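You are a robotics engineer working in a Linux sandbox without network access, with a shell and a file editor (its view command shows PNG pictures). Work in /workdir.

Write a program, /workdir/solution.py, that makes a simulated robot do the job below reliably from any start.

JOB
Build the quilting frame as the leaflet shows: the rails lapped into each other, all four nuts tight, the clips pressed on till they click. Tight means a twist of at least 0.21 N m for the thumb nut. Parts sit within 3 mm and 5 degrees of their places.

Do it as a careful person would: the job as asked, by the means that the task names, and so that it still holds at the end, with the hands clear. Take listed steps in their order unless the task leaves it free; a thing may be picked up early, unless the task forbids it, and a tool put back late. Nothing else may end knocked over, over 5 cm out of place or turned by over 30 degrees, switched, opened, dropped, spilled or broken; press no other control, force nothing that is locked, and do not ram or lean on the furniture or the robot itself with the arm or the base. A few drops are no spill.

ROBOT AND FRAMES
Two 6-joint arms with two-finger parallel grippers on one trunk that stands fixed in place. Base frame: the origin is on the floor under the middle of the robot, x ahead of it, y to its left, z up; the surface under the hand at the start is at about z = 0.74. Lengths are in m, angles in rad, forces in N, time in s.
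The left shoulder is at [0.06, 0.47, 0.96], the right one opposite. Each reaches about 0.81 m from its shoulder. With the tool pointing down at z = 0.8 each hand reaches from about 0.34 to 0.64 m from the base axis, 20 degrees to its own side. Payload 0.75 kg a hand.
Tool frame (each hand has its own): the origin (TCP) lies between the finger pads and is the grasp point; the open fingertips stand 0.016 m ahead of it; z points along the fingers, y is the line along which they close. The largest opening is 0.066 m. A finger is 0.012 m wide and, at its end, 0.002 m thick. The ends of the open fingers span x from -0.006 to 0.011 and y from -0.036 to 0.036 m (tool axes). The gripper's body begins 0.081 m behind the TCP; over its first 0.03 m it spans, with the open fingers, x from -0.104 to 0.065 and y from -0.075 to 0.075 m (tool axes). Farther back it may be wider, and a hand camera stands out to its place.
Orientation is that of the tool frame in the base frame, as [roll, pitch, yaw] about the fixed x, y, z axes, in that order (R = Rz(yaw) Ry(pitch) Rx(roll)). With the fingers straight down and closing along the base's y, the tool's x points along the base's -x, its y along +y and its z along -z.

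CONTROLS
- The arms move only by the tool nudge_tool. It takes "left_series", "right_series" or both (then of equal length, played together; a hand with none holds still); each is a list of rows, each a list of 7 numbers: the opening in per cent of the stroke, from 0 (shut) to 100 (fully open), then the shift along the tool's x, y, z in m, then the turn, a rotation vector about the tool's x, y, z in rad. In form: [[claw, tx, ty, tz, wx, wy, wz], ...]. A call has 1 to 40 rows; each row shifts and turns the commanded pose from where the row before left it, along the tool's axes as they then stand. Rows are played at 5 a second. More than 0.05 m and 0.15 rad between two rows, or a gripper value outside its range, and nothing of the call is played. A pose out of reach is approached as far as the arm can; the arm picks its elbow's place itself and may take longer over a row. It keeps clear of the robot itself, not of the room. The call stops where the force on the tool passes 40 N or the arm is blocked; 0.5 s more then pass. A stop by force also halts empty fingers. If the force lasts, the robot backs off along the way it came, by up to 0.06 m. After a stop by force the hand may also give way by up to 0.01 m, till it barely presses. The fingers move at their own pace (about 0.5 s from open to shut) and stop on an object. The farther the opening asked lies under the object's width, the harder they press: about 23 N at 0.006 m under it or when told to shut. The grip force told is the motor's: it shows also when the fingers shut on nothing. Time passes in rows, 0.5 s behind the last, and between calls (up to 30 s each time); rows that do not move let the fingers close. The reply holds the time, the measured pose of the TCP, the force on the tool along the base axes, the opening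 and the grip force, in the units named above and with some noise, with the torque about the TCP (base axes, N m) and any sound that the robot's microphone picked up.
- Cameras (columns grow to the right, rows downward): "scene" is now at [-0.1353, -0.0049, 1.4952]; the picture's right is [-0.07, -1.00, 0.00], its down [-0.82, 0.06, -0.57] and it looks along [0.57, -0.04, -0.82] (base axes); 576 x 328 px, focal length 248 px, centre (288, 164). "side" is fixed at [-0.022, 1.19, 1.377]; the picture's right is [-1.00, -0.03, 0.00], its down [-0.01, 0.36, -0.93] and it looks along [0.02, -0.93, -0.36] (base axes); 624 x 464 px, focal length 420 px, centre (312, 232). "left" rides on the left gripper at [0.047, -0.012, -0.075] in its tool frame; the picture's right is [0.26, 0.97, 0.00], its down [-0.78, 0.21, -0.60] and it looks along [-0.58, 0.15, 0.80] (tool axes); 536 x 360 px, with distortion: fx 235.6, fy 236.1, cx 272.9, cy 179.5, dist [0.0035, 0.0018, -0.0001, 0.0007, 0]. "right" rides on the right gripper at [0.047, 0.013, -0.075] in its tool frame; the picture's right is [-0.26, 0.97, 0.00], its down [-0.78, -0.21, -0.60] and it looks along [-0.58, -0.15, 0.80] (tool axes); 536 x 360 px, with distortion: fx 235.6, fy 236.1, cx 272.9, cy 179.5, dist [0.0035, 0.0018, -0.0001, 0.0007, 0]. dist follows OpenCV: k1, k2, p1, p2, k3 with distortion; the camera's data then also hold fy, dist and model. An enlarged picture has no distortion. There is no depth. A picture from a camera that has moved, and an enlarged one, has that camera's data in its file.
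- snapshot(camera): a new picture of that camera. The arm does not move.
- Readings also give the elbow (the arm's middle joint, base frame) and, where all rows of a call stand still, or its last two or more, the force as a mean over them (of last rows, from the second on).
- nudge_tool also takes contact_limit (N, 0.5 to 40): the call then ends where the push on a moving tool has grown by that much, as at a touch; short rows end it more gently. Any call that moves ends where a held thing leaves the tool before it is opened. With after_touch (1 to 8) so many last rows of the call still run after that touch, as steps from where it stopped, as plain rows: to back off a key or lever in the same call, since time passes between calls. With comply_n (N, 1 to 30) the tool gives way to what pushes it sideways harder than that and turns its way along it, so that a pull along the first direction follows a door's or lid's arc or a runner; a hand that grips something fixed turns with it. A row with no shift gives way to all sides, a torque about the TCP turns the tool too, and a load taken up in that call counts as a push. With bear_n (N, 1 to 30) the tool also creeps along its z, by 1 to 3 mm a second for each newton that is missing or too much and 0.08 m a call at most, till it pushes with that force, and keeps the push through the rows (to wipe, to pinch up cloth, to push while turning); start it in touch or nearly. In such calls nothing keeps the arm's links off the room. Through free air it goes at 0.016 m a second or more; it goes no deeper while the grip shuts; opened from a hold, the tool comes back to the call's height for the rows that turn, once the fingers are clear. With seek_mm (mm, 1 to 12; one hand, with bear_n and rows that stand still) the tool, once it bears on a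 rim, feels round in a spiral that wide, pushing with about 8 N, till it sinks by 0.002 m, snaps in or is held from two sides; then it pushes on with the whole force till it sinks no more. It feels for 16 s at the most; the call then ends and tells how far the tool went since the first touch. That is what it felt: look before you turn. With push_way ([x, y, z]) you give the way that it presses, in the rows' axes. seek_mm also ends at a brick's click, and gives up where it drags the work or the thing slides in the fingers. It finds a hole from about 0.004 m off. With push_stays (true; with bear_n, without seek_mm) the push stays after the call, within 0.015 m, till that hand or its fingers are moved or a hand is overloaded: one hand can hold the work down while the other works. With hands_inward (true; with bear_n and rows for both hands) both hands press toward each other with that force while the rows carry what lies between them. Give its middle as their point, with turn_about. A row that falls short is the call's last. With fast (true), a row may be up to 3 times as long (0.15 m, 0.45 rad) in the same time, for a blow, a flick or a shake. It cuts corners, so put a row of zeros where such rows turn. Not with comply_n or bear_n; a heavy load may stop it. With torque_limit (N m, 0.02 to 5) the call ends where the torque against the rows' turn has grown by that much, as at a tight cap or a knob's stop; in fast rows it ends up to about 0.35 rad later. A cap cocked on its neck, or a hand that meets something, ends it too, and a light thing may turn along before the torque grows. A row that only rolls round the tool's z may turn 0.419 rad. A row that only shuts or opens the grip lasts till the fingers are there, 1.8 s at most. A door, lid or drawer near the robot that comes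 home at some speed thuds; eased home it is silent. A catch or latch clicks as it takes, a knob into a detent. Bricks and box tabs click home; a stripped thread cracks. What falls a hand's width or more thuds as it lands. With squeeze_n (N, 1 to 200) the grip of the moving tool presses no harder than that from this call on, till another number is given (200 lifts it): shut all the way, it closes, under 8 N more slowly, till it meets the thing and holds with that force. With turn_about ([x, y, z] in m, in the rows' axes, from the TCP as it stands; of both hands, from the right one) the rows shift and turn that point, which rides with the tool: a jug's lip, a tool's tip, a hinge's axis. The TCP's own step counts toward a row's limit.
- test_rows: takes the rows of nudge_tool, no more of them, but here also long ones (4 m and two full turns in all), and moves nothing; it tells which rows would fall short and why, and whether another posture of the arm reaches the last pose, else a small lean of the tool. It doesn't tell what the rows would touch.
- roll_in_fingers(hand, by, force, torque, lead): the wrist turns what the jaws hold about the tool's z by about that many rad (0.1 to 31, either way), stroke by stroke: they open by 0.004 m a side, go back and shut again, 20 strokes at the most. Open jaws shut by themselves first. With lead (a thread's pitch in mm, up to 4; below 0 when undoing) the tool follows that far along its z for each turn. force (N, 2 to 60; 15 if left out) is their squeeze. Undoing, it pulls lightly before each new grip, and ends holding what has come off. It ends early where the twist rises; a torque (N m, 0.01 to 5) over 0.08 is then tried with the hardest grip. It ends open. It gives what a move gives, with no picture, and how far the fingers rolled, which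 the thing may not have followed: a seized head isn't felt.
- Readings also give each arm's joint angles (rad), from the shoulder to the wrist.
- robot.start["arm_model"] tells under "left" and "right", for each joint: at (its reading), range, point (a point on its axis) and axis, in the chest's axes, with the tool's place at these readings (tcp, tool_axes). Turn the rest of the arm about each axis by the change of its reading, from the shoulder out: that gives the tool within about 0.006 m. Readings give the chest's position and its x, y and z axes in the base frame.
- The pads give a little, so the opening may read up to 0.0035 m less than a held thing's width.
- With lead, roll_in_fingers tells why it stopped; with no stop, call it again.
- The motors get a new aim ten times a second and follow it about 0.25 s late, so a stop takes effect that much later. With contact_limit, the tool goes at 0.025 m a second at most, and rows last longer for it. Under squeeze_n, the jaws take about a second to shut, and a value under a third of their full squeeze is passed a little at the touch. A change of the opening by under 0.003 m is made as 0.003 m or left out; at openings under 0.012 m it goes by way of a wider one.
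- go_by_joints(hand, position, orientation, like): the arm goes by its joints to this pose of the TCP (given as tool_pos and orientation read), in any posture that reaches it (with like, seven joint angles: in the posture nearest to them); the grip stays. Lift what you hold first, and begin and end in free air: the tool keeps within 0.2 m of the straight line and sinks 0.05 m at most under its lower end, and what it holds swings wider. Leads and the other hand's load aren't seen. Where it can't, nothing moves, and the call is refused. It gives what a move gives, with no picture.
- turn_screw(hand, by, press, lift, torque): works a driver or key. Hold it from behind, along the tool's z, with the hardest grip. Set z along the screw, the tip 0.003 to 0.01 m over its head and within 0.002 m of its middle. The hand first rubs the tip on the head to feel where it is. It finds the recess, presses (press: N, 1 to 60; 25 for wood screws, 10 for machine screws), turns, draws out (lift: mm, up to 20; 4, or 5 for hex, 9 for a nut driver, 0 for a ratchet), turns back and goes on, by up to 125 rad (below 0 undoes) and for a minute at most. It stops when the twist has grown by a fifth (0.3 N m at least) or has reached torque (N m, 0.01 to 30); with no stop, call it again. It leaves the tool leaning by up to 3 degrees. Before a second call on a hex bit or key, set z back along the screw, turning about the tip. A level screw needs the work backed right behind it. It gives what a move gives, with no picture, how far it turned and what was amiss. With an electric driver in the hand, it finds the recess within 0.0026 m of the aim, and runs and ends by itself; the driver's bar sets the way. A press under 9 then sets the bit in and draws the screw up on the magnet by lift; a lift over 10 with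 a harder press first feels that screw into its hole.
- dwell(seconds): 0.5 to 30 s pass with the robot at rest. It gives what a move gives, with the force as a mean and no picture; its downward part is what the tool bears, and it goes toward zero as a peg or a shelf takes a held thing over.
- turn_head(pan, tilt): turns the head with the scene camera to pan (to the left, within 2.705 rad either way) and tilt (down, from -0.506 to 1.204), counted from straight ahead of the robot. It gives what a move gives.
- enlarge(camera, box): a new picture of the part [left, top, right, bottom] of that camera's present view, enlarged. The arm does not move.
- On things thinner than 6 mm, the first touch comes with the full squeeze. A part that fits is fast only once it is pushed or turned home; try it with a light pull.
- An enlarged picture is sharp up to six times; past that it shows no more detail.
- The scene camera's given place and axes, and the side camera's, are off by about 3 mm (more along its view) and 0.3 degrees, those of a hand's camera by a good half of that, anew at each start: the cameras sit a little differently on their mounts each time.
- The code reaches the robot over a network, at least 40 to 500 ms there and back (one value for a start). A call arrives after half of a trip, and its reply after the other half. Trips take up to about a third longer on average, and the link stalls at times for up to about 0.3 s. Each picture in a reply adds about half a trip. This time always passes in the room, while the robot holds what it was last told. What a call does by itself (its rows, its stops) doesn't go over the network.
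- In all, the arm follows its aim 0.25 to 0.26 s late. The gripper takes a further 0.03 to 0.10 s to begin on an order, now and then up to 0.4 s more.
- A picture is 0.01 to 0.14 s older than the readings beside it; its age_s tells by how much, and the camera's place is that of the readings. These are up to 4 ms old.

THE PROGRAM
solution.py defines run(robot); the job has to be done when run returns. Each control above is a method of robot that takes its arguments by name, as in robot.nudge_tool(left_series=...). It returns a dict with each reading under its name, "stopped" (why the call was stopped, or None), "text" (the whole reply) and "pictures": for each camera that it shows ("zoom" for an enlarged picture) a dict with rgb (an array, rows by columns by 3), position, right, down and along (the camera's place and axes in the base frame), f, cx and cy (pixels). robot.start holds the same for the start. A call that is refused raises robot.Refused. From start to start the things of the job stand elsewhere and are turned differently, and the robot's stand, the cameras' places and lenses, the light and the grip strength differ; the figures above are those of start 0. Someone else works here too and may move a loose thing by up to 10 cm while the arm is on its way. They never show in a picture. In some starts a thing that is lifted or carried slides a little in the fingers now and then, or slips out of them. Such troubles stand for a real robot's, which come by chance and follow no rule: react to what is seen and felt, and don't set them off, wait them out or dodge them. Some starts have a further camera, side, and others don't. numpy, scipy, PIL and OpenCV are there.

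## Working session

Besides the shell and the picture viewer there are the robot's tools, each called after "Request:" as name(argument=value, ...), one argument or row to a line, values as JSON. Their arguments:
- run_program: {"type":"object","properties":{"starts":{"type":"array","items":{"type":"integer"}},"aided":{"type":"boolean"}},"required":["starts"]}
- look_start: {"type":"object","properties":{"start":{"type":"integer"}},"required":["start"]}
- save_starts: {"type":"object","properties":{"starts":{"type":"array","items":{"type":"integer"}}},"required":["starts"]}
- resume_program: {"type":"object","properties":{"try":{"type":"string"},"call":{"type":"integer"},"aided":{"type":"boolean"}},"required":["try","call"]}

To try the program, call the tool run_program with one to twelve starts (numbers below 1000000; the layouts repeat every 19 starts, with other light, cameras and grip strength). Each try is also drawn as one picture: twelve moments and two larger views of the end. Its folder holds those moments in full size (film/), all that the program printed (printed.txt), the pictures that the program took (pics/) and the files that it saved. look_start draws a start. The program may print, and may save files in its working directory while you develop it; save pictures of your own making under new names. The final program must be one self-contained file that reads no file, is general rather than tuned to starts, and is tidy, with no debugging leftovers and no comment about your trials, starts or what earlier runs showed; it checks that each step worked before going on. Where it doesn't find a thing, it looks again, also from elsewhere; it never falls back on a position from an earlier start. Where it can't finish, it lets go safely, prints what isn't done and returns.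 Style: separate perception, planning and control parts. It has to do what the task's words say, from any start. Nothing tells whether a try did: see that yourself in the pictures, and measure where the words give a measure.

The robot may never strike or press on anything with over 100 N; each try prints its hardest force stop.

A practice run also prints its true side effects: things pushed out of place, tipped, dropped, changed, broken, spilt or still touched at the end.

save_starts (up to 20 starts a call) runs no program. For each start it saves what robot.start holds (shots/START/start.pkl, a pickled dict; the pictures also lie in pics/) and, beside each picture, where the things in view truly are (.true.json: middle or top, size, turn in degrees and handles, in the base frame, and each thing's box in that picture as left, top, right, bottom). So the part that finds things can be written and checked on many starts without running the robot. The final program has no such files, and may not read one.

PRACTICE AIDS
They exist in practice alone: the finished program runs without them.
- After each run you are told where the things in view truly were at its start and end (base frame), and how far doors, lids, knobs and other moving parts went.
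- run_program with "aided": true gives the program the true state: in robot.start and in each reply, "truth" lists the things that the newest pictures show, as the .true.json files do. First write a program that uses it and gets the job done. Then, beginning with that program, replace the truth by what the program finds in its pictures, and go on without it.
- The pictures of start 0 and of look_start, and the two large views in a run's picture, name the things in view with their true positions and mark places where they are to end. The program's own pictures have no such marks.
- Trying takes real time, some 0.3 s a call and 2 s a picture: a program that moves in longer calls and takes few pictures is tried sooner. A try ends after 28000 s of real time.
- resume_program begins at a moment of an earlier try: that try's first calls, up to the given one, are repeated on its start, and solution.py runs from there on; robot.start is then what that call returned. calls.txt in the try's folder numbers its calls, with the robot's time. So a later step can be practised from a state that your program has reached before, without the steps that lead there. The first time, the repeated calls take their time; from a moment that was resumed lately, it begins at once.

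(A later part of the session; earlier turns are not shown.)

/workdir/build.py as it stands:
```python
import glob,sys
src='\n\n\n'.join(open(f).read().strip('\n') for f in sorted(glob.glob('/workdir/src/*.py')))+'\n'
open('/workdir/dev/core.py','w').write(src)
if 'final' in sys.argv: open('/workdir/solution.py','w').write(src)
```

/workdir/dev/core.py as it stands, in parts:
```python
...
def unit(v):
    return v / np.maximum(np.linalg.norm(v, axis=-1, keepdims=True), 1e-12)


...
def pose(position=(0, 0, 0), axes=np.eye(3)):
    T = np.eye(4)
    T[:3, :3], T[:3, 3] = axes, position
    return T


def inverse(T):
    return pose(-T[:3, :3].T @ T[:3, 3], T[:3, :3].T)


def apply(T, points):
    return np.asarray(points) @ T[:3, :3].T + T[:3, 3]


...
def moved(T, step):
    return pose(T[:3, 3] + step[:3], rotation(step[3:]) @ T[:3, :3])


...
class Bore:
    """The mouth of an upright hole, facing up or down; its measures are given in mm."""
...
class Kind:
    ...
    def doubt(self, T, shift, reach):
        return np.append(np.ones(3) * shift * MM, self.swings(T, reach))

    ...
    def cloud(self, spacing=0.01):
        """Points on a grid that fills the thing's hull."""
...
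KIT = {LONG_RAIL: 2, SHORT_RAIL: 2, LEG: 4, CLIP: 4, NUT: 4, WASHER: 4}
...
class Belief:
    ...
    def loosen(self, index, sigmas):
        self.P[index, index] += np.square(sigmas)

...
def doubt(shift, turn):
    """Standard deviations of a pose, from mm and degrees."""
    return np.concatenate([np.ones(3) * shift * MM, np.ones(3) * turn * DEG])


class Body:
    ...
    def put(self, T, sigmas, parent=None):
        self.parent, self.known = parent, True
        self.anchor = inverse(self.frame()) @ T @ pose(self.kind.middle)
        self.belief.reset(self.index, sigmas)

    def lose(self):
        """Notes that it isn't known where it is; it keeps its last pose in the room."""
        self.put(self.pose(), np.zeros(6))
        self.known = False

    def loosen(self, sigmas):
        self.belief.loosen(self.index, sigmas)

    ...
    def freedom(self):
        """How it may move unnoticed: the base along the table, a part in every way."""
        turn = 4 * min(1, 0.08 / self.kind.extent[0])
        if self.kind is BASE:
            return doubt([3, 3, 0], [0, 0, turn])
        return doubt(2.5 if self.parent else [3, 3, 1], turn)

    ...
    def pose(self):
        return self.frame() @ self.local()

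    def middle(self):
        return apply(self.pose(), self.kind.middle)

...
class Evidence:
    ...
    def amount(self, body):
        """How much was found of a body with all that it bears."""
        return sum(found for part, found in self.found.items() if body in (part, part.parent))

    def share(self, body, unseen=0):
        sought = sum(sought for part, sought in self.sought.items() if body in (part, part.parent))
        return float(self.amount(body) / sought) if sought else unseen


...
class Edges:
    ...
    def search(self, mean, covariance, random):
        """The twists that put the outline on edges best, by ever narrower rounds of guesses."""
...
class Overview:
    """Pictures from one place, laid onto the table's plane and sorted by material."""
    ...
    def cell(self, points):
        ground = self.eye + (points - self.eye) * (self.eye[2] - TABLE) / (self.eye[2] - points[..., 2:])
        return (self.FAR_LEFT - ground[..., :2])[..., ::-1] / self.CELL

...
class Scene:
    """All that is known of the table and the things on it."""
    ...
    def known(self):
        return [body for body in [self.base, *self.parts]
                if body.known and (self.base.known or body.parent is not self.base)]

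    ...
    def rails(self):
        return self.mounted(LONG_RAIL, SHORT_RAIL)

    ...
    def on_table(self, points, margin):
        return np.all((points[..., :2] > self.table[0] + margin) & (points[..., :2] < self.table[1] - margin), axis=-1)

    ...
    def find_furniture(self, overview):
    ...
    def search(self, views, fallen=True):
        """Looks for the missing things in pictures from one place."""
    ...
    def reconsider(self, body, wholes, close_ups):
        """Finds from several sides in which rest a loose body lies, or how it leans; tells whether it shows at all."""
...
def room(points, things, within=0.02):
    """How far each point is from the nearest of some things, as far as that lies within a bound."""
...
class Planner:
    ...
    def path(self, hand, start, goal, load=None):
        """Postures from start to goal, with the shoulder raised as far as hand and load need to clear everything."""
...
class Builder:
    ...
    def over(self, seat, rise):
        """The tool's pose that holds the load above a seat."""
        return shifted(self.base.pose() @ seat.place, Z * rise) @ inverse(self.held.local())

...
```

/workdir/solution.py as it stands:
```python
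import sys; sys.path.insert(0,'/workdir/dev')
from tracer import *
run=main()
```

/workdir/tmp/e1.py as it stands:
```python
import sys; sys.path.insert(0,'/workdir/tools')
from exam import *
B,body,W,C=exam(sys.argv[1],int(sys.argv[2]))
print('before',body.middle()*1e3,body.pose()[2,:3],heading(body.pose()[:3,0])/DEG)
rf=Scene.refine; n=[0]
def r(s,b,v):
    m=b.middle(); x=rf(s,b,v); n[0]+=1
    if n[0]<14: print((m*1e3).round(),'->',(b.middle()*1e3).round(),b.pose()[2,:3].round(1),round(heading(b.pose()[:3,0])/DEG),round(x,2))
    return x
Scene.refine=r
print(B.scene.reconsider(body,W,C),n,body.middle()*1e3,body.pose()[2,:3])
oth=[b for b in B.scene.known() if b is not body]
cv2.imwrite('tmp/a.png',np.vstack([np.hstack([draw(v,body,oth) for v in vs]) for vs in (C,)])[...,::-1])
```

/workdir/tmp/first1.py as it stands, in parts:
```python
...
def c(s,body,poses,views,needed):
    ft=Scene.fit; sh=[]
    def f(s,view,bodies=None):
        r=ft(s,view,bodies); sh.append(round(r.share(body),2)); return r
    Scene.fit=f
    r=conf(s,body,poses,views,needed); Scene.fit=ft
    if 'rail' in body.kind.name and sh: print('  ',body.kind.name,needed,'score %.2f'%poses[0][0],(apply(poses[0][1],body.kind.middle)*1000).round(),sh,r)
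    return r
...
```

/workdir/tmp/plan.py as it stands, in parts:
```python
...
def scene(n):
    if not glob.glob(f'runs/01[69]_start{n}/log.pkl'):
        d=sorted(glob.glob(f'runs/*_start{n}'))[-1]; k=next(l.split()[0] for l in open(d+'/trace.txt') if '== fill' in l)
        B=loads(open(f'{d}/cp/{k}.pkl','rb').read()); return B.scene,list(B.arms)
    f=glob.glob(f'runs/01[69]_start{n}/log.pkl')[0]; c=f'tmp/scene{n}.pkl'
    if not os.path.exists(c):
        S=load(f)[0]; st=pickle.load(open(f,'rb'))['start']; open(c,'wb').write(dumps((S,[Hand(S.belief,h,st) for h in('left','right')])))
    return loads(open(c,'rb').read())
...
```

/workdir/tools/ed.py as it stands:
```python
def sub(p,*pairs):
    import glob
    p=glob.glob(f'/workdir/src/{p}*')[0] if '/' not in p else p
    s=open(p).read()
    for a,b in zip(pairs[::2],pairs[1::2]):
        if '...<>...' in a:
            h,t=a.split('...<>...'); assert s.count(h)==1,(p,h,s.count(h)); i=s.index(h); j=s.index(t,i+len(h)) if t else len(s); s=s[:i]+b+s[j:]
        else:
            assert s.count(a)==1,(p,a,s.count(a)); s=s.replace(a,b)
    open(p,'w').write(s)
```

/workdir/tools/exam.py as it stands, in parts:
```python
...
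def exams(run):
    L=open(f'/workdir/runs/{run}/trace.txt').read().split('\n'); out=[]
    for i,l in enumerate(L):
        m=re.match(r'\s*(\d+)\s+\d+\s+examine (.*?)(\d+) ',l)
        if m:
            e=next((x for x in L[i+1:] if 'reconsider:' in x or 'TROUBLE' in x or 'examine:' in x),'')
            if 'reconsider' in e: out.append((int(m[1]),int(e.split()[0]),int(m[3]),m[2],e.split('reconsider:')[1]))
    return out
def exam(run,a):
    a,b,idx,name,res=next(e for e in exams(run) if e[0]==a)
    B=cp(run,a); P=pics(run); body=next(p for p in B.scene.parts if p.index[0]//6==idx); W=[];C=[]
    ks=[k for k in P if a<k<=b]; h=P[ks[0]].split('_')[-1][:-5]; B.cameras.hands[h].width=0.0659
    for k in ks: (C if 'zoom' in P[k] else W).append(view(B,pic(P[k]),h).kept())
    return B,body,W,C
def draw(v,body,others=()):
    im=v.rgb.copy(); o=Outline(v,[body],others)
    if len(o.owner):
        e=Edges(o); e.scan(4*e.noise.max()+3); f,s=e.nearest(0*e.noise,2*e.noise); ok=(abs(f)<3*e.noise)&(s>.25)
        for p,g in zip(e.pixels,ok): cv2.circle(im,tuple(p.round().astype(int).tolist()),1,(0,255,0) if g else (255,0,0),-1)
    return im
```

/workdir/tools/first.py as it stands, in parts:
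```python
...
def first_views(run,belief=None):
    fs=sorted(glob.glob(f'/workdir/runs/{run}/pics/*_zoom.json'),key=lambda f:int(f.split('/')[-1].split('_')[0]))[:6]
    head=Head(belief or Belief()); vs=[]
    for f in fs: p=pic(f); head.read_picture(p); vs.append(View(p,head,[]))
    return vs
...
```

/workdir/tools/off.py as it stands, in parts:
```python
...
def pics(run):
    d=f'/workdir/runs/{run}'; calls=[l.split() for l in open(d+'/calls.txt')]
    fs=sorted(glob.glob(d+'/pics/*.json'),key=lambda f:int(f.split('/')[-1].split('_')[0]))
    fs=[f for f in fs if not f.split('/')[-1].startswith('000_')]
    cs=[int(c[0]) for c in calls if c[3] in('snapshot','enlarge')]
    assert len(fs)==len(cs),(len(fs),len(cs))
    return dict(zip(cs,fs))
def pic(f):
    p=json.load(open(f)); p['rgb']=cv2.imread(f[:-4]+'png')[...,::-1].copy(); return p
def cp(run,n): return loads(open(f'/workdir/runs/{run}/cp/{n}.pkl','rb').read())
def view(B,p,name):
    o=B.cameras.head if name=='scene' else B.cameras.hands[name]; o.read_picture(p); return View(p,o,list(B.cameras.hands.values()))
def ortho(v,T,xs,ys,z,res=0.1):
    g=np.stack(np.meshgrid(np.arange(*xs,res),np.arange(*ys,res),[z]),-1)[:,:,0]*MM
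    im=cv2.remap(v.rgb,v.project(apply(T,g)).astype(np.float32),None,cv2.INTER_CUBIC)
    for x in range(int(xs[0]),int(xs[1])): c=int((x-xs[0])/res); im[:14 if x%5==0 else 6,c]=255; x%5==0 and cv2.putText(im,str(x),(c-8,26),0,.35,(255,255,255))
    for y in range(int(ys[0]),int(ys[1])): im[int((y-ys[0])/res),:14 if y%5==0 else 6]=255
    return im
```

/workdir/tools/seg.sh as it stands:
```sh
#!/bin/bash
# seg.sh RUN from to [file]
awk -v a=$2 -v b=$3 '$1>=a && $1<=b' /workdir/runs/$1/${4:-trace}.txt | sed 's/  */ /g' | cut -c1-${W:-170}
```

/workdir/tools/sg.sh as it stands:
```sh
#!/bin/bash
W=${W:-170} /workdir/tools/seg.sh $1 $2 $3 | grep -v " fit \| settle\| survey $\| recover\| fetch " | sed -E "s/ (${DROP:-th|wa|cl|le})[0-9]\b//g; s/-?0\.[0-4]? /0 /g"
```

View /workdir/tmp/a.png

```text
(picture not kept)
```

```bash
cd /workdir; tail -n +6 /tmp/bash_jobs.1000/068d10ee3147/stdout; grep -H "has left the fingers\|has swung" runs/0{29,32,34}_*/trace.txt | sed 's/runs.//; s/.trace.txt//' | awk '{$1=$1};1'; grep -H "Trying" runs/033_*/printed.txt | sed 's/runs.//; s/.printed.txt//'
```

```text
short 0.78 0.84
short 0.81 0.86
long 0.78 0.9
long 0.80 0.93
long 0.80 0.93
long 0.81 0.94
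short 0.78 0.94
short 0.82 0.94
long 0.78 0.95
long 0.79 0.95
long 0.82 0.95
long 0.82 0.95

029_start16: 120 256 TROUBLE the leg has left the fingers
029_start2:1191 2152 TROUBLE the thumb nut has left the fingers
032_start108: 295 588 TROUBLE the long rail has left the fingers
032_start108: 583 1150 TROUBLE the washer has left the fingers
032_start108:1160 2217 TROUBLE the thumb nut has left the fingers
034_start307: 347 707 TROUBLE the long rail has left the fingers
034_start313: 309 517 TROUBLE the long rail has left the fingers
034_start313: 542 998 TROUBLE the long rail has swung in the fingers
034_start315: 316 621 TROUBLE the leg has left the fingers
034_start316:1475 2653 TROUBLE the thumb nut has left the fingers
034_start316:3136 5787 TROUBLE the clip has left the fingers
034_start316:4293 8084 TROUBLE the clip has left the fingers
034_start316:6180 11713 TROUBLE the clip has left the fingers
033_start191:Trying again, as the thumb nut isn't seen where it should be.
033_start192:Trying again, as the thumb nut isn't seen from nearby.
033_start192:Trying again, as the thumb nut has left the fingers.
033_start192:Trying again, as the clip has swung in the fingers.
033_start192:Trying again, as the clip isn't seen where it should be.
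033_start193:Trying again, as the thumb nut isn't seen where it should be.
033_start193:Trying again, as the fingers slid off the nut.
033_start193:Trying again, as the fingers don't get round the nut.
033_start193:Trying again, as the base isn't seen where it should be.
033_start194:Trying again, as the fingers don't get round the nut.
033_start194:Trying again, as the clip isn't seen where it should be.
033_start197:Trying again, as the fingers slid off the nut.
033_start205:Trying again, as the fingers slid off the nut.
033_start205:Trying again, as the fingers slid off the nut.
033_start205:Trying again, as the fingers slid off the nut.
```

```bash
cd /workdir; for r in 029_start16:120 029_start2:1191 032_start108:295 032_start108:583 032_start108:1160 034_start307:347 034_start313:309 034_start315:316 034_start316:1475; do run=${r%:*}; n=${r#*:}; echo "== $r"; awk -v n=$n '$1>=n-6 && $1<=n' runs/$run/moves.txt | sed -E 's/ F\[.*\] T\[[^]]*\]//' | cut -c1-110 | tail -3; done; cat > tmp/e2.py <<'E'
import sys; sys.path.insert(0,'/workdir/tools')
from exam import *
for d in sorted(glob.glob('/workdir/runs/03[124]_*')):
    run=d.split('/')[-1]; E=[e for e in exams(run) if 'rail' in e[3]]
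    if E: print(run,[(e[0],e[3][0]+str(e[2]),e[4].split()[0][0]) for e in E])
E
python3 tmp/e2.py
```

```text
== 029_start16:120
116 252 r rows2 {'squeeze_n': 200} p[0.5897, -0.1481, 0.8056] w0.0224 g33.2 
117 254 r rows6  p[0.5901, -0.1475, 0.8395] w0.0224 g33.2 
119 256 r rows12  p[0.598, -0.1428, 0.9111] w0.0 g26.0 ['stopped in row 5 (right hand): the held thing left th
== 029_start2:1191
1188 2147 r rows5  p[0.4903, -0.3306, 0.773] w0.0421 g0.0 
1189 2148 r rows2 {'squeeze_n': 200} p[0.4901, -0.3304, 0.7727] w0.0263 g32.6 
1190 2151 r rows7  p[0.4912, -0.329, 0.8064] w0.0 g25.4 ['stopped in row 7 (right hand): the held thing left t
== 032_start108:295
290 580 l rows2  p[0.5379, 0.1275, 0.768] w0.0232 g33.1 
291 582 l rows7  p[0.5387, 0.1278, 0.801] w0.0232 g32.9 
294 587 l rows22  p[0.5474, 0.1209, 0.8448] w0.0 g26.1 ['stopped in row 5 (left hand): the held thing left the
== 032_start108:583
578 1141 r rows2  p[0.4654, -0.3783, 0.7709] w0.0219 g33.2 
579 1143 r rows6  p[0.467, -0.3777, 0.8072] w0.0219 g33.0 
582 1149 r rows36  p[0.4951, -0.3316, 0.9101] w0.0 g25.6 ['heard: thud', 'stopped in row 12 (right hand): the 
== 032_start108:1160
1155 2209 r rows2  p[0.5663, -0.3705, 0.7705] w0.027 g32.7 
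1156 2212 r rows6  p[0.5656, -0.3702, 0.8066] w0.027 g32.8 
1159 2216 r rows28  p[0.5866, -0.3683, 0.8917] w0.0 g19.2 ['stopped in row 8 (right hand): the held thing left
== 034_start307:347
342 698 l rows2  p[0.4991, 0.1397, 0.7693] w0.0231 g25.9 
343 700 l rows7  p[0.5023, 0.1406, 0.8058] w0.0231 g25.8 
346 706 l rows25  p[0.5061, 0.0905, 0.9343] w0.0 g20.4 ['stopped in row 11 (left hand): the held thing left th
== 034_start313:309
304 511 r rows2  p[0.3323, -0.026, 0.7805] w0.0231 g33.0 
305 513 r rows7  p[0.3314, -0.0265, 0.8128] w0.0231 g32.6 
308 516 r rows35  p[0.3402, -0.0145, 0.8713] w0.0 g25.6 ['stopped in row 6 (right hand): the held thing left t
== 034_start315:316
314 613 l rows1  p[0.3117, 0.3627, 0.7619] w0.0374 g0.2 
315 619 l rows2  p[0.3126, 0.3628, 0.763] w0.0252 g30.0 
316 621 l rows8  p[0.3152, 0.3643, 0.7966] w0.0 g23.2 
== 034_start316:1475
1472 2649 r rows2  p[0.5502, -0.3991, 0.7713] w0.041 g0.0 
1473 2650 r rows2  p[0.5509, -0.3986, 0.7716] w0.0267 g32.5 
1474 2652 r rows6  p[0.5512, -0.3978, 0.7985] w0.0 g19.5 ['stopped in row 5 (right hand): the held thing left 
031_start10 [(330, 's3', 'T')]
031_start15 [(430, 's3', 'T')]
031_start16 [(440, 's3', 'T')]
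031_start4 [(326, 's3', 'T')]
031_start7 [(349, 's3', 'F'), (366, 's3', 'F'), (383, 's3', 'F'), (393, 's4', 'T')]
032_start108 [(308, 'l2', 'T')]
034_start307 [(358, 'l2', 'T')]
034_start312 [(328, 'l1', 'T')]
034_start313 [(321, 'l1', 'T'), (426, 'l1', 'T'), (457, 'l1', 'T'), (484, 'l1', 'T')]
034_start315 [(434, 'l1', 'T'), (449, 'l2', 'T'), (535, 's3', 'T'), (547, 's4', 'T')]
034_start316 [(488, 's3', 'T'), (516, 's3', 'T')]
034_start318 [(387, 's3', 'F'), (410, 's3', 'T'), (470, 's4', 'T'), (502, 's4', 'T'), (532, 's4', 'T'), (560, 's4', 'T'), (582, 's4', 'T'), (629, 's4', 'T'), (651, 's4', 'T'), (679, 's4', 'T'), (716, 's4', 'T'), (754, 's4', 'T'), (776, 's4', 'T')]
034_start319 [(315, 'l1', 'T'), (351, 'l1', 'T'), (390, 'l1', 'T')]
```

```bash
cd /workdir; cat > tmp/t1.py <<'E'
import sys; sys.path.insert(0,'/workdir/tools')
from exam import *
rows=[]
for run,a in (('034_start315',434),('034_start315',535)):
    B,body,W,C=exam(run,a); B.scene.reconsider(body,W,C); row=[]
    for v in C:
        body.loosen(body.kind.doubt(body.pose(),1,.5)); B.scene.fit(v,[body]); print(unit(apply(inverse(body.pose()),v.eye)))
        row.append(ortho(v,body.pose(),(-32,32),(-14,14),17,0.125))
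    rows.append(np.hstack(row))
cv2.imwrite('tmp/a.png',np.vstack(rows)[...,::-1])
E
python3 tmp/t1.py; ls runs/034_start315/ov | sed -n '150,175p' | tr '\n' ' '; grep -n "pick:" runs/034_start315/trace.txt | head -12
```

```text
[ 0.45 -0.14  0.88]
[0.62 0.29 0.73]
[ 0.39 -0.49  0.78]
[ 0.44 -0.01  0.9 ]
[0.6  0.37 0.71]
[ 0.41 -0.43  0.81]
0620r.jpg 0622l.jpg 0622s.jpg 0630s.jpg 0633s.jpg 0636l.jpg 0636r.jpg 0636s.jpg 0642l.jpg 0644l.jpg 0646l.jpg 0652l.jpg 0655l.jpg 0656l.jpg 0657l.jpg 0659l.jpg 0661r.jpg 0661s.jpg 0668l.jpg 0671s.jpg 0674s.jpg 0677s.jpg 0680s.jpg 0683l.jpg 0683r.jpg 0683s.jpg 59: 127  294  pick: in hand [ 1.3  0.4  0.1 -0.5 -0.9  0.2]
92: 180  402  pick: in hand [-0.1 -0.3 -0.8  0.2  1.1 -0. ]
122: 220  450  pick: in hand [ 1.   0.1 -0.6 -0.6 -0.4  0. ]
253: 412  820  pick: in hand [ 0.1  0.  -0.4  0.6 -0.1 -0.1]
289: 473  920  pick: in hand [ 1.6 -0.   0.6 -0.2  1.1 -0.1]
319: 511  962  pick: in hand [ 0.5 -0.   0.6 -0.2  2.1 -0.3]
358: 573 1055  pick: in hand [ 0.6 -0.2 -0.1  0.1  0.2 -0.1]
370: 601 1107  pick: in hand [ 1.3  0.1  1.5 -0.6 -1.6 -0.5]
411: 652 1178  pick: in hand [ 1.4 -0.2  1.  -0.1 -1.  -0.3]
450: 699 1266  pick: in hand [-0.1 -0.  -0.5 -0.3 -0.1  0.1]
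479: 736 1309  pick: in hand [-0.3 -0.2 -0.1  0.1  0.1 -0. ]
508: 769 1348  pick: in hand [ 0.6 -0.1  0.4 -0.  -0.2 -0. ]
```

View /workdir/tmp/a.png

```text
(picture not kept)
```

```bash
cd /workdir; python3 - <<'E'
import sys; sys.path.insert(0,'tools')
from ed import sub
sub('20_','''Bore(5, lap[0], -1, (s * hole, 0))]
''','''Bore(5, lap[0], -1, (s * hole, 0))]
        bores += [Bore(2.7, 16, 1, (s * 23.4, 0))]      # a tack shows as a dark spot, like a hole
''','''    def levelled(self, T):''','''    def variant(self, T, random):
        """A pose in which the thing looks much as it does at T; a rail may be slid along itself and rolled over."""
        T = T @ pose(self.middle)
        if not (self.small or self.round):
            T = T @ pose(X * random.normal(0, 0.015), random.choice(self.rests))
        return moved(T, random.normal(0, self.doubt(T, 2, 5))) @ pose(-self.middle)

    def levelled(self, T):''')
sub('42_','''        kind, middle, starts, trials, random = body.kind, body.middle(), [], [], np.random.default_rng(0)
''','''        kind, middle, random = body.kind, body.middle(), np.random.default_rng(0)
        starts, trials = [(body.pose(), body.freedom())], []
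''','''            guess = moved(T @ pose(kind.middle), random.normal(0, kind.doubt(T, 2, 5))) @ pose(-kind.middle)
            body.put(guess, kind.doubt(T, 3, 4))
''','''            body.put(kind.variant(T, random), kind.doubt(T, 3, 4))
''','''        if kind.small and room(apply(on_rail, [kind.middle]), self.rails(), 0.03)[0] < middle[2] - bottom + 0.002:
            yield on_rail, doubt(4, 5)
''','''        borne = apply(on_rail, [kind.middle] if kind.small else kind.cloud())
        if kind in KIT and room(borne, self.rails(), 0.03).min() < middle[2] - bottom + 0.002:
            yield on_rail, kind.doubt(T, 4, 1.5 if kind.small else 4)
''')
E
python3 build.py; grep -n "def dumps" -A22 dev/dbg.py | head -50; cat > tmp/e3.py <<'E'
import sys; sys.path.insert(0,'/workdir/tools')
from exam import *
rf=Scene.refine; S=[]
def r(s,b,v): S.append(rf(s,b,v)); return S[-1]
Scene.refine=r; rows=[]
for a in sys.argv[1:]:
    run,n=a.split(':'); run=run.replace('_','_start'); B,body,W,C=exam(run,int(n)); S.clear(); m=body.middle(); t=time.time()
    ok=B.scene.reconsider(body,W,C); print(a,(m*1e3).round(),ok,len(S),'best %.2f first %.2f'%(max(S),S[0]),(body.middle()*1e3).round(),body.pose()[2,:3].round(2),'%.0fs'%(time.time()-t))
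    oth=[b for b in B.scene.known() if b is not body]; rows.append(cv2.resize(draw(C[0],body,oth),None,fx=.6,fy=.6,interpolation=cv2.INTER_AREA))
while len(rows)%4: rows.append(0*rows[0])
cv2.imwrite('tmp/a.png',np.vstack([np.hstack(rows[k:k+4]) for k in range(0,len(rows),4)])[...,::-1])
E
python3 tmp/e3.py 034_313:321 034_313:426 034_313:457 034_313:484 034_318:387 034_318:410 034_318:470 034_316:488 034_312:328 034_307:358 032_108:308 034_319:315
```

```text
46:def dumps(obj):
47-    class P(pickle.Pickler):
48-        def persistent_id(s,o):
49-            if isinstance(o,core.Kind): return next(k for k,v in vars(core).items() if v is o)
50-            if isinstance(o,Spy): return 'robot'
51-            if isinstance(o,type) and o.__name__=='Refused': return 'Trouble'
52-    f=io.BytesIO(); P(f).dump(obj); return f.getvalue()
53-def loads(b,robot=None):
54-    class U(pickle.Unpickler):
55-        def persistent_load(s,k): return robot if k=='robot' else getattr(core,k)
56-    return U(io.BytesIO(b)).load()
034_313:321 [343. -29. 765.] True 13 best 0.96 first 0.96 [341. -28. 769.] [ 0.   -0.01  1.  ] 4s
034_313:426 [344. -29. 764.] True 25 best 0.94 first 0.94 [342. -29. 769.] [ 0.   -0.01  1.  ] 5s
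034_313:457 [344. -29. 765.] True 25 best 0.94 first 0.94 [342. -29. 769.] [ 0.   -0.01  1.  ] 5s
034_313:484 [344. -29. 765.] True 25 best 0.94 first 0.94 [342. -29. 770.] [ 0.   -0.01  1.  ] 5s
034_318:387 [400. -55. 849.] True 47 best 0.93 first 0.91 [403. -56. 844.] [-0.02 -0.02  1.  ] 4s
034_318:410 [487. -65. 760.] True 200 best 0.61 first 0.18 [504. -78. 751.] [-0.12 -0.92  0.38] 13s
034_318:470 [322. 123. 761.] True 200 best 0.54 first 0.23 [316. 135. 753.] [ 0.01 -0.74 -0.67] 14s
034_316:488 [ 607. -534.  749.] True 58 best 0.90 first 0.90 [ 611. -543.  747.] [ 0.   -0.01  1.  ] 5s
034_312:328 [411. 249. 754.] True 13 best 0.96 first 0.96 [409. 248. 756.] [ 0.   -0.01  1.  ] 4s
034_307:358 [542. 153. 755.] True 16 best 0.94 first 0.94 [539. 153. 756.] [ 0.   -0.02  1.  ] 4s
032_108:308 [540. 116. 752.] True 129 best 0.84 first 0.75 [536. 116. 756.] [ 0.04 -0.35  0.94] 11s
034_319:315 [ 335. -356.  752.] True 200 best 0.74 first 0.20 [ 338. -325.  737.] [ 0.05 -0.85 -0.52] 14s
```

View /workdir/tmp/a.png

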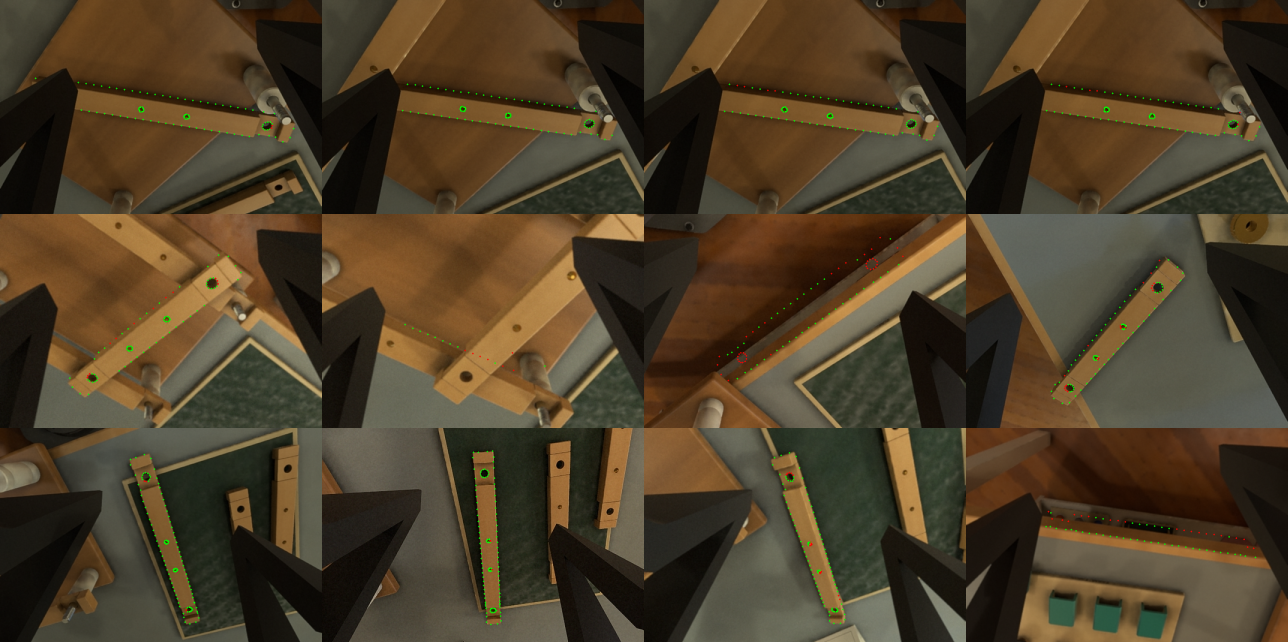

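```bash
cd /workdir; grep -n "extent\[0\] > 0.1\|not (self.small or" src/*.py; python3 - <<'E'
import sys; sys.path.insert(0,'tools')
from ed import sub
sub('20_','''        self.height, self.small = self.extent[2], self.extent.max() < 0.05
''','''        self.height, self.small, self.long = self.extent[2], self.extent.max() < 0.05, self.extent[0] > 0.1
''','if not (self.small or self.round):','if self.long:')
sub('35_','(2 if body.kind.extent[0] > 0.1 else 1)','(2 if body.kind.long else 1)')
sub('42_','''        return evidence.amount(body) / (evidence.sought[body] + 5)
''','''        by_chance = 40 if body.kind.long else 5     # long edges abound
        return evidence.amount(body) / (evidence.sought[body] + by_chance)
''')
E
python3 build.py; python3 tmp/e3.py 034_313:321 034_318:387 034_318:410 034_318:470 034_316:488 032_108:308 034_319:315 034_319:351;  tools/sg.sh 034_start318 352 470 | cut -c1-150
```

```text
src/20_shapes.py:154:        if not (self.small or self.round):
src/35_fit.py:29:            spacing = np.clip(7 * size(eye) / view.focal[0], 0.0012, 0.004) * (2 if body.kind.extent[0] > 0.1 else 1)
034_313:321 [343. -29. 765.] True 141 best 0.82 first 0.82 [341. -28. 769.] [ 0.   -0.01  1.  ] 14s
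034_318:387 [400. -55. 849.] True 172 best 0.80 first 0.79 [403. -56. 844.] [-0.02 -0.02  1.  ] 15s
034_318:410 [487. -65. 760.] False 200 best 0.25 first 0.14 [491. -37. 770.] [0.02 0.76 0.65] 16s
034_318:470 [322. 123. 761.] False 200 best 0.46 first 0.20 [329. 178. 740.] [0.   0.98 0.21] 18s
034_316:488 [ 607. -534.  749.] True 167 best 0.79 first 0.79 [ 611. -543.  747.] [ 0.   -0.01  1.  ] 16s
032_108:308 [540. 116. 752.] True 200 best 0.73 first 0.65 [536. 116. 756.] [ 0.04 -0.35  0.94] 21s
034_319:315 [ 335. -356.  752.] True 200 best 0.58 first 0.18 [ 325. -337.  759.] [-0.01 -0.83 -0.56] 19s
034_319:351 [ 337. -358.  748.] True 200 best 0.61 first 0.18 [ 334. -317.  741.] [-0.03  0.85 -0.52] 19s
 355 589 look sh8 sh9 | short rail3 [11.7 2.2 -7.4 -0.9 -1.2 1.1]
 355 589 pick: in hand [12. 2.2 -8. -0.9 -1.1 1.1]
 355 589 set_down 
 358 596 look ba9 lo9 sh8 sh9 | short rail3 [ 1. 0 -1. 0 0 0.1]
 364 605 look ba9 lo9 sh9 sh9 | short rail3 [ 0.8 0 3.4 0 -1.4 1.4]
 367 618 approach short rail3 right tilt 0 at [390.9 -53.8 850.2] up [-1.4 0 57. ]
 371 630 look ba8 lo9 lo9 sh9 | short rail3 [ 6.1 0 1. 2.1 -0.8 0.4]
 373 633 look ba9 lo9 lo9 sh9 | short rail3 [ 0.5 0 0 0 0.5 -0.1]
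 375 635 look ba9 lo9 lo9 sh9 | short rail3 [ 1.4 0 -1.7 0 0 0 ]
 375 635 TROUBLE the short rail doesn't lie as it seemed to
 387 652 survey: known 19 base [ 415.1 -107. 749.9] 91.7 fallen []
 387 652 == fill short rail@[-110 0.] rss 133
 387 652 examine short rail3 
 400 679 reconsider: False up [0 0 1. ]
 400 679 TROUBLE the short rail isn't seen from nearby
 410 706 survey: known 19 base [ 415.1 -107. 749.9] 91.7 fallen ['short rail3']
 410 706 == fill short rail@[-110 0.] rss 133
 410 706 examine short rail3 
 422 736 reconsider: True up [ 0 0.9 -0.3]
 422 736 examine: [500.9 -69.9 750.1] up [ 0 0.9 -0.3] 
 425 766 approach short rail4 left tilt 35 at [587.8 292.8 755.8] up [ 0 -1.5 57. ]
 429 778 look sh9 | short rail4 [0 0 0 0 0 0.]
 431 780 look sh9 | short rail4 [ 0 0 0 0 0 0 ]
 433 782 look sh9 | short rail4 [0 0 0 0 0 0.]
 439 790 look sh8 | short rail4 [0 1.2 -1. -0.9 1.5 -0.9]
 439 790 pick: in hand [ 0 1.2 0 -0.9 1.4 -0.9]
 439 790 set_down 
 442 797 look ba9 lo9 sh8 sh8 | short rail4 [0 0 -0.8 0 0 0 ]
 451 810 look ba3 lo5 lo0 sh7 | short rail4 [-8. 0 -0.5 5.7 0 -0.8]
 454 823 approach short rail4 right tilt 0 at [383. -57.4 856.6] up [ 0 -5.7 56.7]
 458 835 look ba8 lo8 lo9 sh5 sh6 | short rail4 [ 0.5 0 0 0.7 0 -0.1]
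 460 837 look ba7 lo9 lo8 sh5 sh1 | short rail4 [0 0 0 0 0 -0.]
 460 837 TROUBLE the short rail isn't seen where it should be
 470 850 survey: known 19 base [ 414.6 -107.4 749.9] 91.8 fallen ['short rail3', 'short rail4']
 470 850 == fill short rail@[-110 0.] rss 156
 470 850 examine short rail4 
```

```bash
cd /workdir; python3 - <<'E'
import sys; sys.path.insert(0,'tools')
from ed import sub
sub('42_','''        return share > 0.5

    def refine''','''        return share > 0.5 and self.on_table(body.middle(), -0.01)

    def refine''')
E
python3 build.py
cat > tmp/s1.py <<'E'
"""replay a head survey that ended at call n with some bodies lost: s1.py RUN:n:idx,idx ..."""
import sys; sys.path.insert(0,'/workdir/tools')
from exam import *
conf=Scene.confirm
def c(s,body,poses,views,needed):
    ft=Scene.fit; sh=[]
    def f(s,view,bodies=None):
        r=ft(s,view,bodies); sh.append(round(r.share(body),2)); return r
    Scene.fit=f; r=conf(s,body,poses,views,needed); Scene.fit=ft
    if sh and (needed>.7 or r): print('  ',body.kind.name,needed,'score %.2f'%max(map(first,poses)),(apply(poses[0][1],body.kind.middle)*1000).round(),sorted(sh)[::-1][:4],r,(body.middle()*1e3).round() if r else '',body.pose()[2,:3].round(1) if r else '')
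    return r
Scene.confirm=c; ims=[]
for a in sys.argv[1:]:
    run,n,idx=a.split(':'); run=run.replace('_','_start'); n=int(n); B=cp(run,n); P=pics(run); S=B.scene; print(a)
    vs=[view(B,pic(P[k]),'scene') for k in range(n-5,n+1)]; L=[p for p in S.parts if str(p.index[0]//6) in idx.split(',')]
    for p in L: p.lose()
    S.phantoms.clear(); S.search(vs)
    o=Overview(vs); im=cv2.resize(np.ascontiguousarray(o.rgb.astype(np.uint8)),None,fx=2,fy=2)
    for b in L:
        if b.known: cv2.polylines(im,[cv2.convexHull((2*o.cell(apply(b.pose(),b.kind.corners))).astype(np.int32))],True,(255,0,0),1)
    ims.append(im[200:700,380:1100])
cv2.imwrite('tmp/a.png',np.hstack(ims)[...,::-1])
E
python3 tmp/s1.py 034_318:410:3 034_318:470:3,4
```

```text
034_318:410:3
   short rail 0.8 score 0.66 [ 329. -355.  748.] [0.56, 0.55, 0.23, 0.22] False  
   short rail 0.8 score 0.66 [329. 127. 748.] [0.6, 0.15, 0.14, 0.07] False  
   short rail 0.8 score 0.60 [ 329. -365.  748.] [0.54, 0.34, 0.22, 0.2] False  
   short rail 0.8 score 0.58 [ 327. -578.  748.] [0.66, 0.3, 0.23, 0.06] False  
   short rail 0.8 score 0.54 [327. 373. 748.] [0.57, 0.25, 0.25, 0.23] False  
   short rail 0.8 score 0.53 [501. -67. 748.] [0.94, 0.93, 0.93, 0.53] True [410. -57. 837.] [-0. -0.  1.]
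   washer 0.8 score 0.56 [ 311. -339.  742.] [0.2] False  
   washer 0.8 score 0.49 [311.  38. 742.] [0.15] False  
   washer 0.8 score 0.48 [ 311. -257.  742.] [0.2] False  
   washer 0.8 score 0.47 [ 311. -199.  742.] [0.15] False  
   washer 0.8 score 0.47 [ 311. -185.  742.] [0.2] False  
   washer 0.8 score 0.46 [311.  66. 742.] [0.05] False  
   washer 0.8 score 0.45 [ 311. -243.  742.] [0.15] False  
   washer 0.8 score 0.44 [311.  54. 742.] [0.15] False  
034_318:470:3,4
   short rail 0.8 score 0.66 [ 329. -355.  748.] [0.53, 0.31, 0.24, 0.2] False  
   short rail 0.8 score 0.62 [329. 127. 748.] [0.59, 0.55, 0.11, 0.07] False  
   short rail 0.8 score 0.59 [ 329. -365.  748.] [0.54, 0.38, 0.22, 0.22] False  
   short rail 0.8 score 0.59 [329. 167. 748.] [0.67, 0.53, 0.18, 0.08] False  
   short rail 0.8 score 0.57 [ 327. -579.  748.] [0.55, 0.32, 0.24, 0.19] False  
   short rail 0.8 score 0.53 [327. 373. 748.] [0.57, 0.25, 0.25, 0.24] False  
   short rail 0.8 score 0.41 [435. -49. 748.] [0.68, 0.65, 0.63, 0.62] False  
   short rail 0.8 score 0.38 [521. -28. 748.] [0.87, 0.8, 0.65, 0.6] True [355. -14. 849.] [-0.   1.  -0.1]
   short rail 0.55 score 0.66 [ 329. -355.  748.] [0.56, 0.33, 0.23, 0.22] True [ 327. -352.  752.] [0. 1. 0.]
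   washer 0.8 score 0.48 [ 313. -239.  742.] [0.1] False  
   washer 0.8 score 0.48 [ 311. -159.  742.] [0.3] False  
   washer 0.8 score 0.47 [ 311. -209.  742.] [0.15] False  
   washer 0.8 score 0.46 [ 311. -187.  742.] [0.2] False  
   washer 0.8 score 0.46 [ 311. -177.  742.] [0.25] False  
   washer 0.8 score 0.43 [ 311. -128.  742.] [0.25] False  
   washer 0.8 score 0.41 [ 311. -118.  742.] [0.3] False  
   washer 0.8 score 0.40 [ 309. -267.  742.] [0.3] False  
```

View /workdir/tmp/a.png

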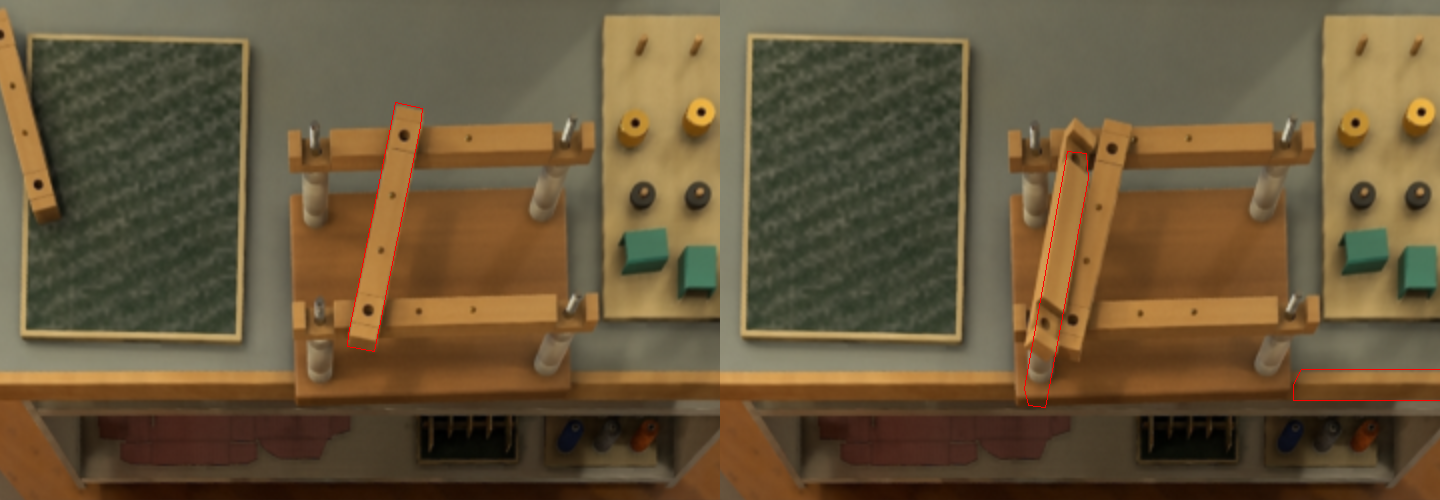

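```bash
cd /workdir; python3 - <<'E'
import sys; sys.path.insert(0,'tools')
from ed import sub
sub('/workdir/tmp/s1.py','S.phantoms.clear();','from first import first_views; S0=Scene(); S0.find_furniture(Overview(first_views(run,S0.belief))); print(S.table.ravel(),S0.table.ravel()); S.table=S0.table\n    S.phantoms.clear();')
E
python3 tmp/s1.py 034_318:410:3 034_318:470:3,4;  tools/sg.sh 034_start308 515 640 | cut -c1-130 | head -40; tools/sg.sh 034_start319 395 470 | cut -c1-150 | tail -25
```

```text
034_318:410:3
[ 0.3  -0.69  0.93  0.49] [ 0.35 -0.69  0.92  0.49]
   short rail 0.8 score 0.53 [501. -67. 748.] [0.94, 0.93, 0.93, 0.53] True [410. -57. 837.] [-0. -0.  1.]
   washer 0.8 score 0.75 [ 524. -321.  742.] [1.0] True [ 511. -315.  756.] [ 0. -0.  1.]
   washer 0.8 score 0.63 [ 522. -486.  742.] [1.0] True [ 511. -477.  757.] [ 0. -0.  1.]
034_318:470:3,4
[ 0.3  -0.69  0.93  0.49] [ 0.35 -0.69  0.92  0.49]
   short rail 0.8 score 0.41 [435. -49. 748.] [0.68, 0.65, 0.63, 0.62] False  
   short rail 0.8 score 0.38 [521. -28. 748.] [0.31, 0.3, 0.27, 0.26] False  
   short rail 0.55 score 0.41 [435. -49. 748.] [0.68, 0.65, 0.63, 0.62] True [356. -37. 846.] [-0.  -1.   0.2]
   washer 0.8 score 0.75 [ 524. -321.  742.] [1.0] True [ 511. -315.  756.] [ 0. -0.  1.]
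   washer 0.8 score 0.64 [ 524. -486.  742.] [1.0] True [ 511. -477.  756.] [ 0. -0.  1.]
 515 892 look ba7 | washer17 [ 0 0 0 0 0 -1.1]
 517 894 look ba7 | washer17 [ 0 0 0 -1. 0 -0.2]
 523 901 TROUBLE the fingers didn't close on the washer
 535 917 survey: known 19 base [361.5 -45.7 749.8] 7.6 fallen ['washer17']
 535 917 == fill washer@[110 -75.] rss 155
 535 917 hunt washer18 
 535 917 look_round 
 538 928 look_round 
 541 933 look_round 
 544 939 look_round 
 547 944 look_round 
 550 954 examine washer17 
 565 989 reconsider: False up [0.9 0 0.4]
 565 989 TROUBLE the washer isn't seen from nearby
 575 1015 survey: known 19 base [361.3 -45.8 749.8] 7.6 fallen []
 575 1015 == fill washer@[110 -75.] rss 134
 575 1015 hunt washer17 
 575 1015 look_round 
 579 1028 examine washer17 
 591 1047 reconsider: True up [0.9 0 0.4]
 591 1047 examine: [ 300 -272.6 755.5] up [0.9 0 0.4] 
 591 1047 examine washer18 
 603 1080 reconsider: True up [ 0.9 0 0.4]
 603 1080 examine: [ 296.9 -290.6 753.2] up [ 0.9 0 0.4] 
 603 1080 examine washer20 
 619 1133 reconsider: True up [ 0.7 0 0.7]
 619 1133 examine: [273.7 287.5 747.7] up [ 0.7 0 0.7] 
 619 1133 approach washer20 left tilt 46 at [273.7 287.5 747.7] up [39.5 -1.4 41.1]
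 622 1154 look | washer20 [0 0 0 0 0 0.]
 622 1154 TROUBLE the washer isn't seen where it should be
 634 1170 survey: known 20 base [362.2 -45.6 749.8] 7.7 fallen ['washer18']
 634 1170 == fill washer@[110 -75.] rss 136
 634 1170 hunt washer17 
 634 1170 look_round 
 638 1183 examine washer17 
 403 743 reconsider: True up [ 0 -0.8 -0.5]
 403 743 examine: [ 332.5 -440.7 748.6] up [ 0 -0.8 -0.5] 
 403 743 approach long rail1 right tilt -165 at [ 332.5 -440.7 748.6] up [-47.8 0 -31.1]
 406 789 ! ['right hand out of reach, approached as far as the arm can: row 26 (row 26: '] [-0.6, 0.7, 1.0]
 407 789 look lo8 | long rail1 [ 8.8 -0.8 1.9 -2. -2.1 -1.6]
 407 789 TROUBLE the long rail doesn't lie as it seemed to
 409 791 TROUBLE the way leads past a joint's end
 411 793 TROUBLE the way leads past a joint's end
 413 795 TROUBLE the way leads past a joint's end
 415 796 TROUBLE the way leads past a joint's end
 417 798 TROUBLE the way leads past a joint's end
 419 800 TROUBLE the way leads past a joint's end
 421 802 TROUBLE the way leads past a joint's end
 423 803 TROUBLE the way leads past a joint's end
 425 805 TROUBLE the way leads past a joint's end
 426 806 TROUBLE the way leads past a joint's end
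 428 808 TROUBLE the way leads past a joint's end
 428 808 GIVE UP the way leads past a joint's end
 429 809 TROUBLE the way leads past a joint's end
 431 822 END cpu 132 rss 214
```

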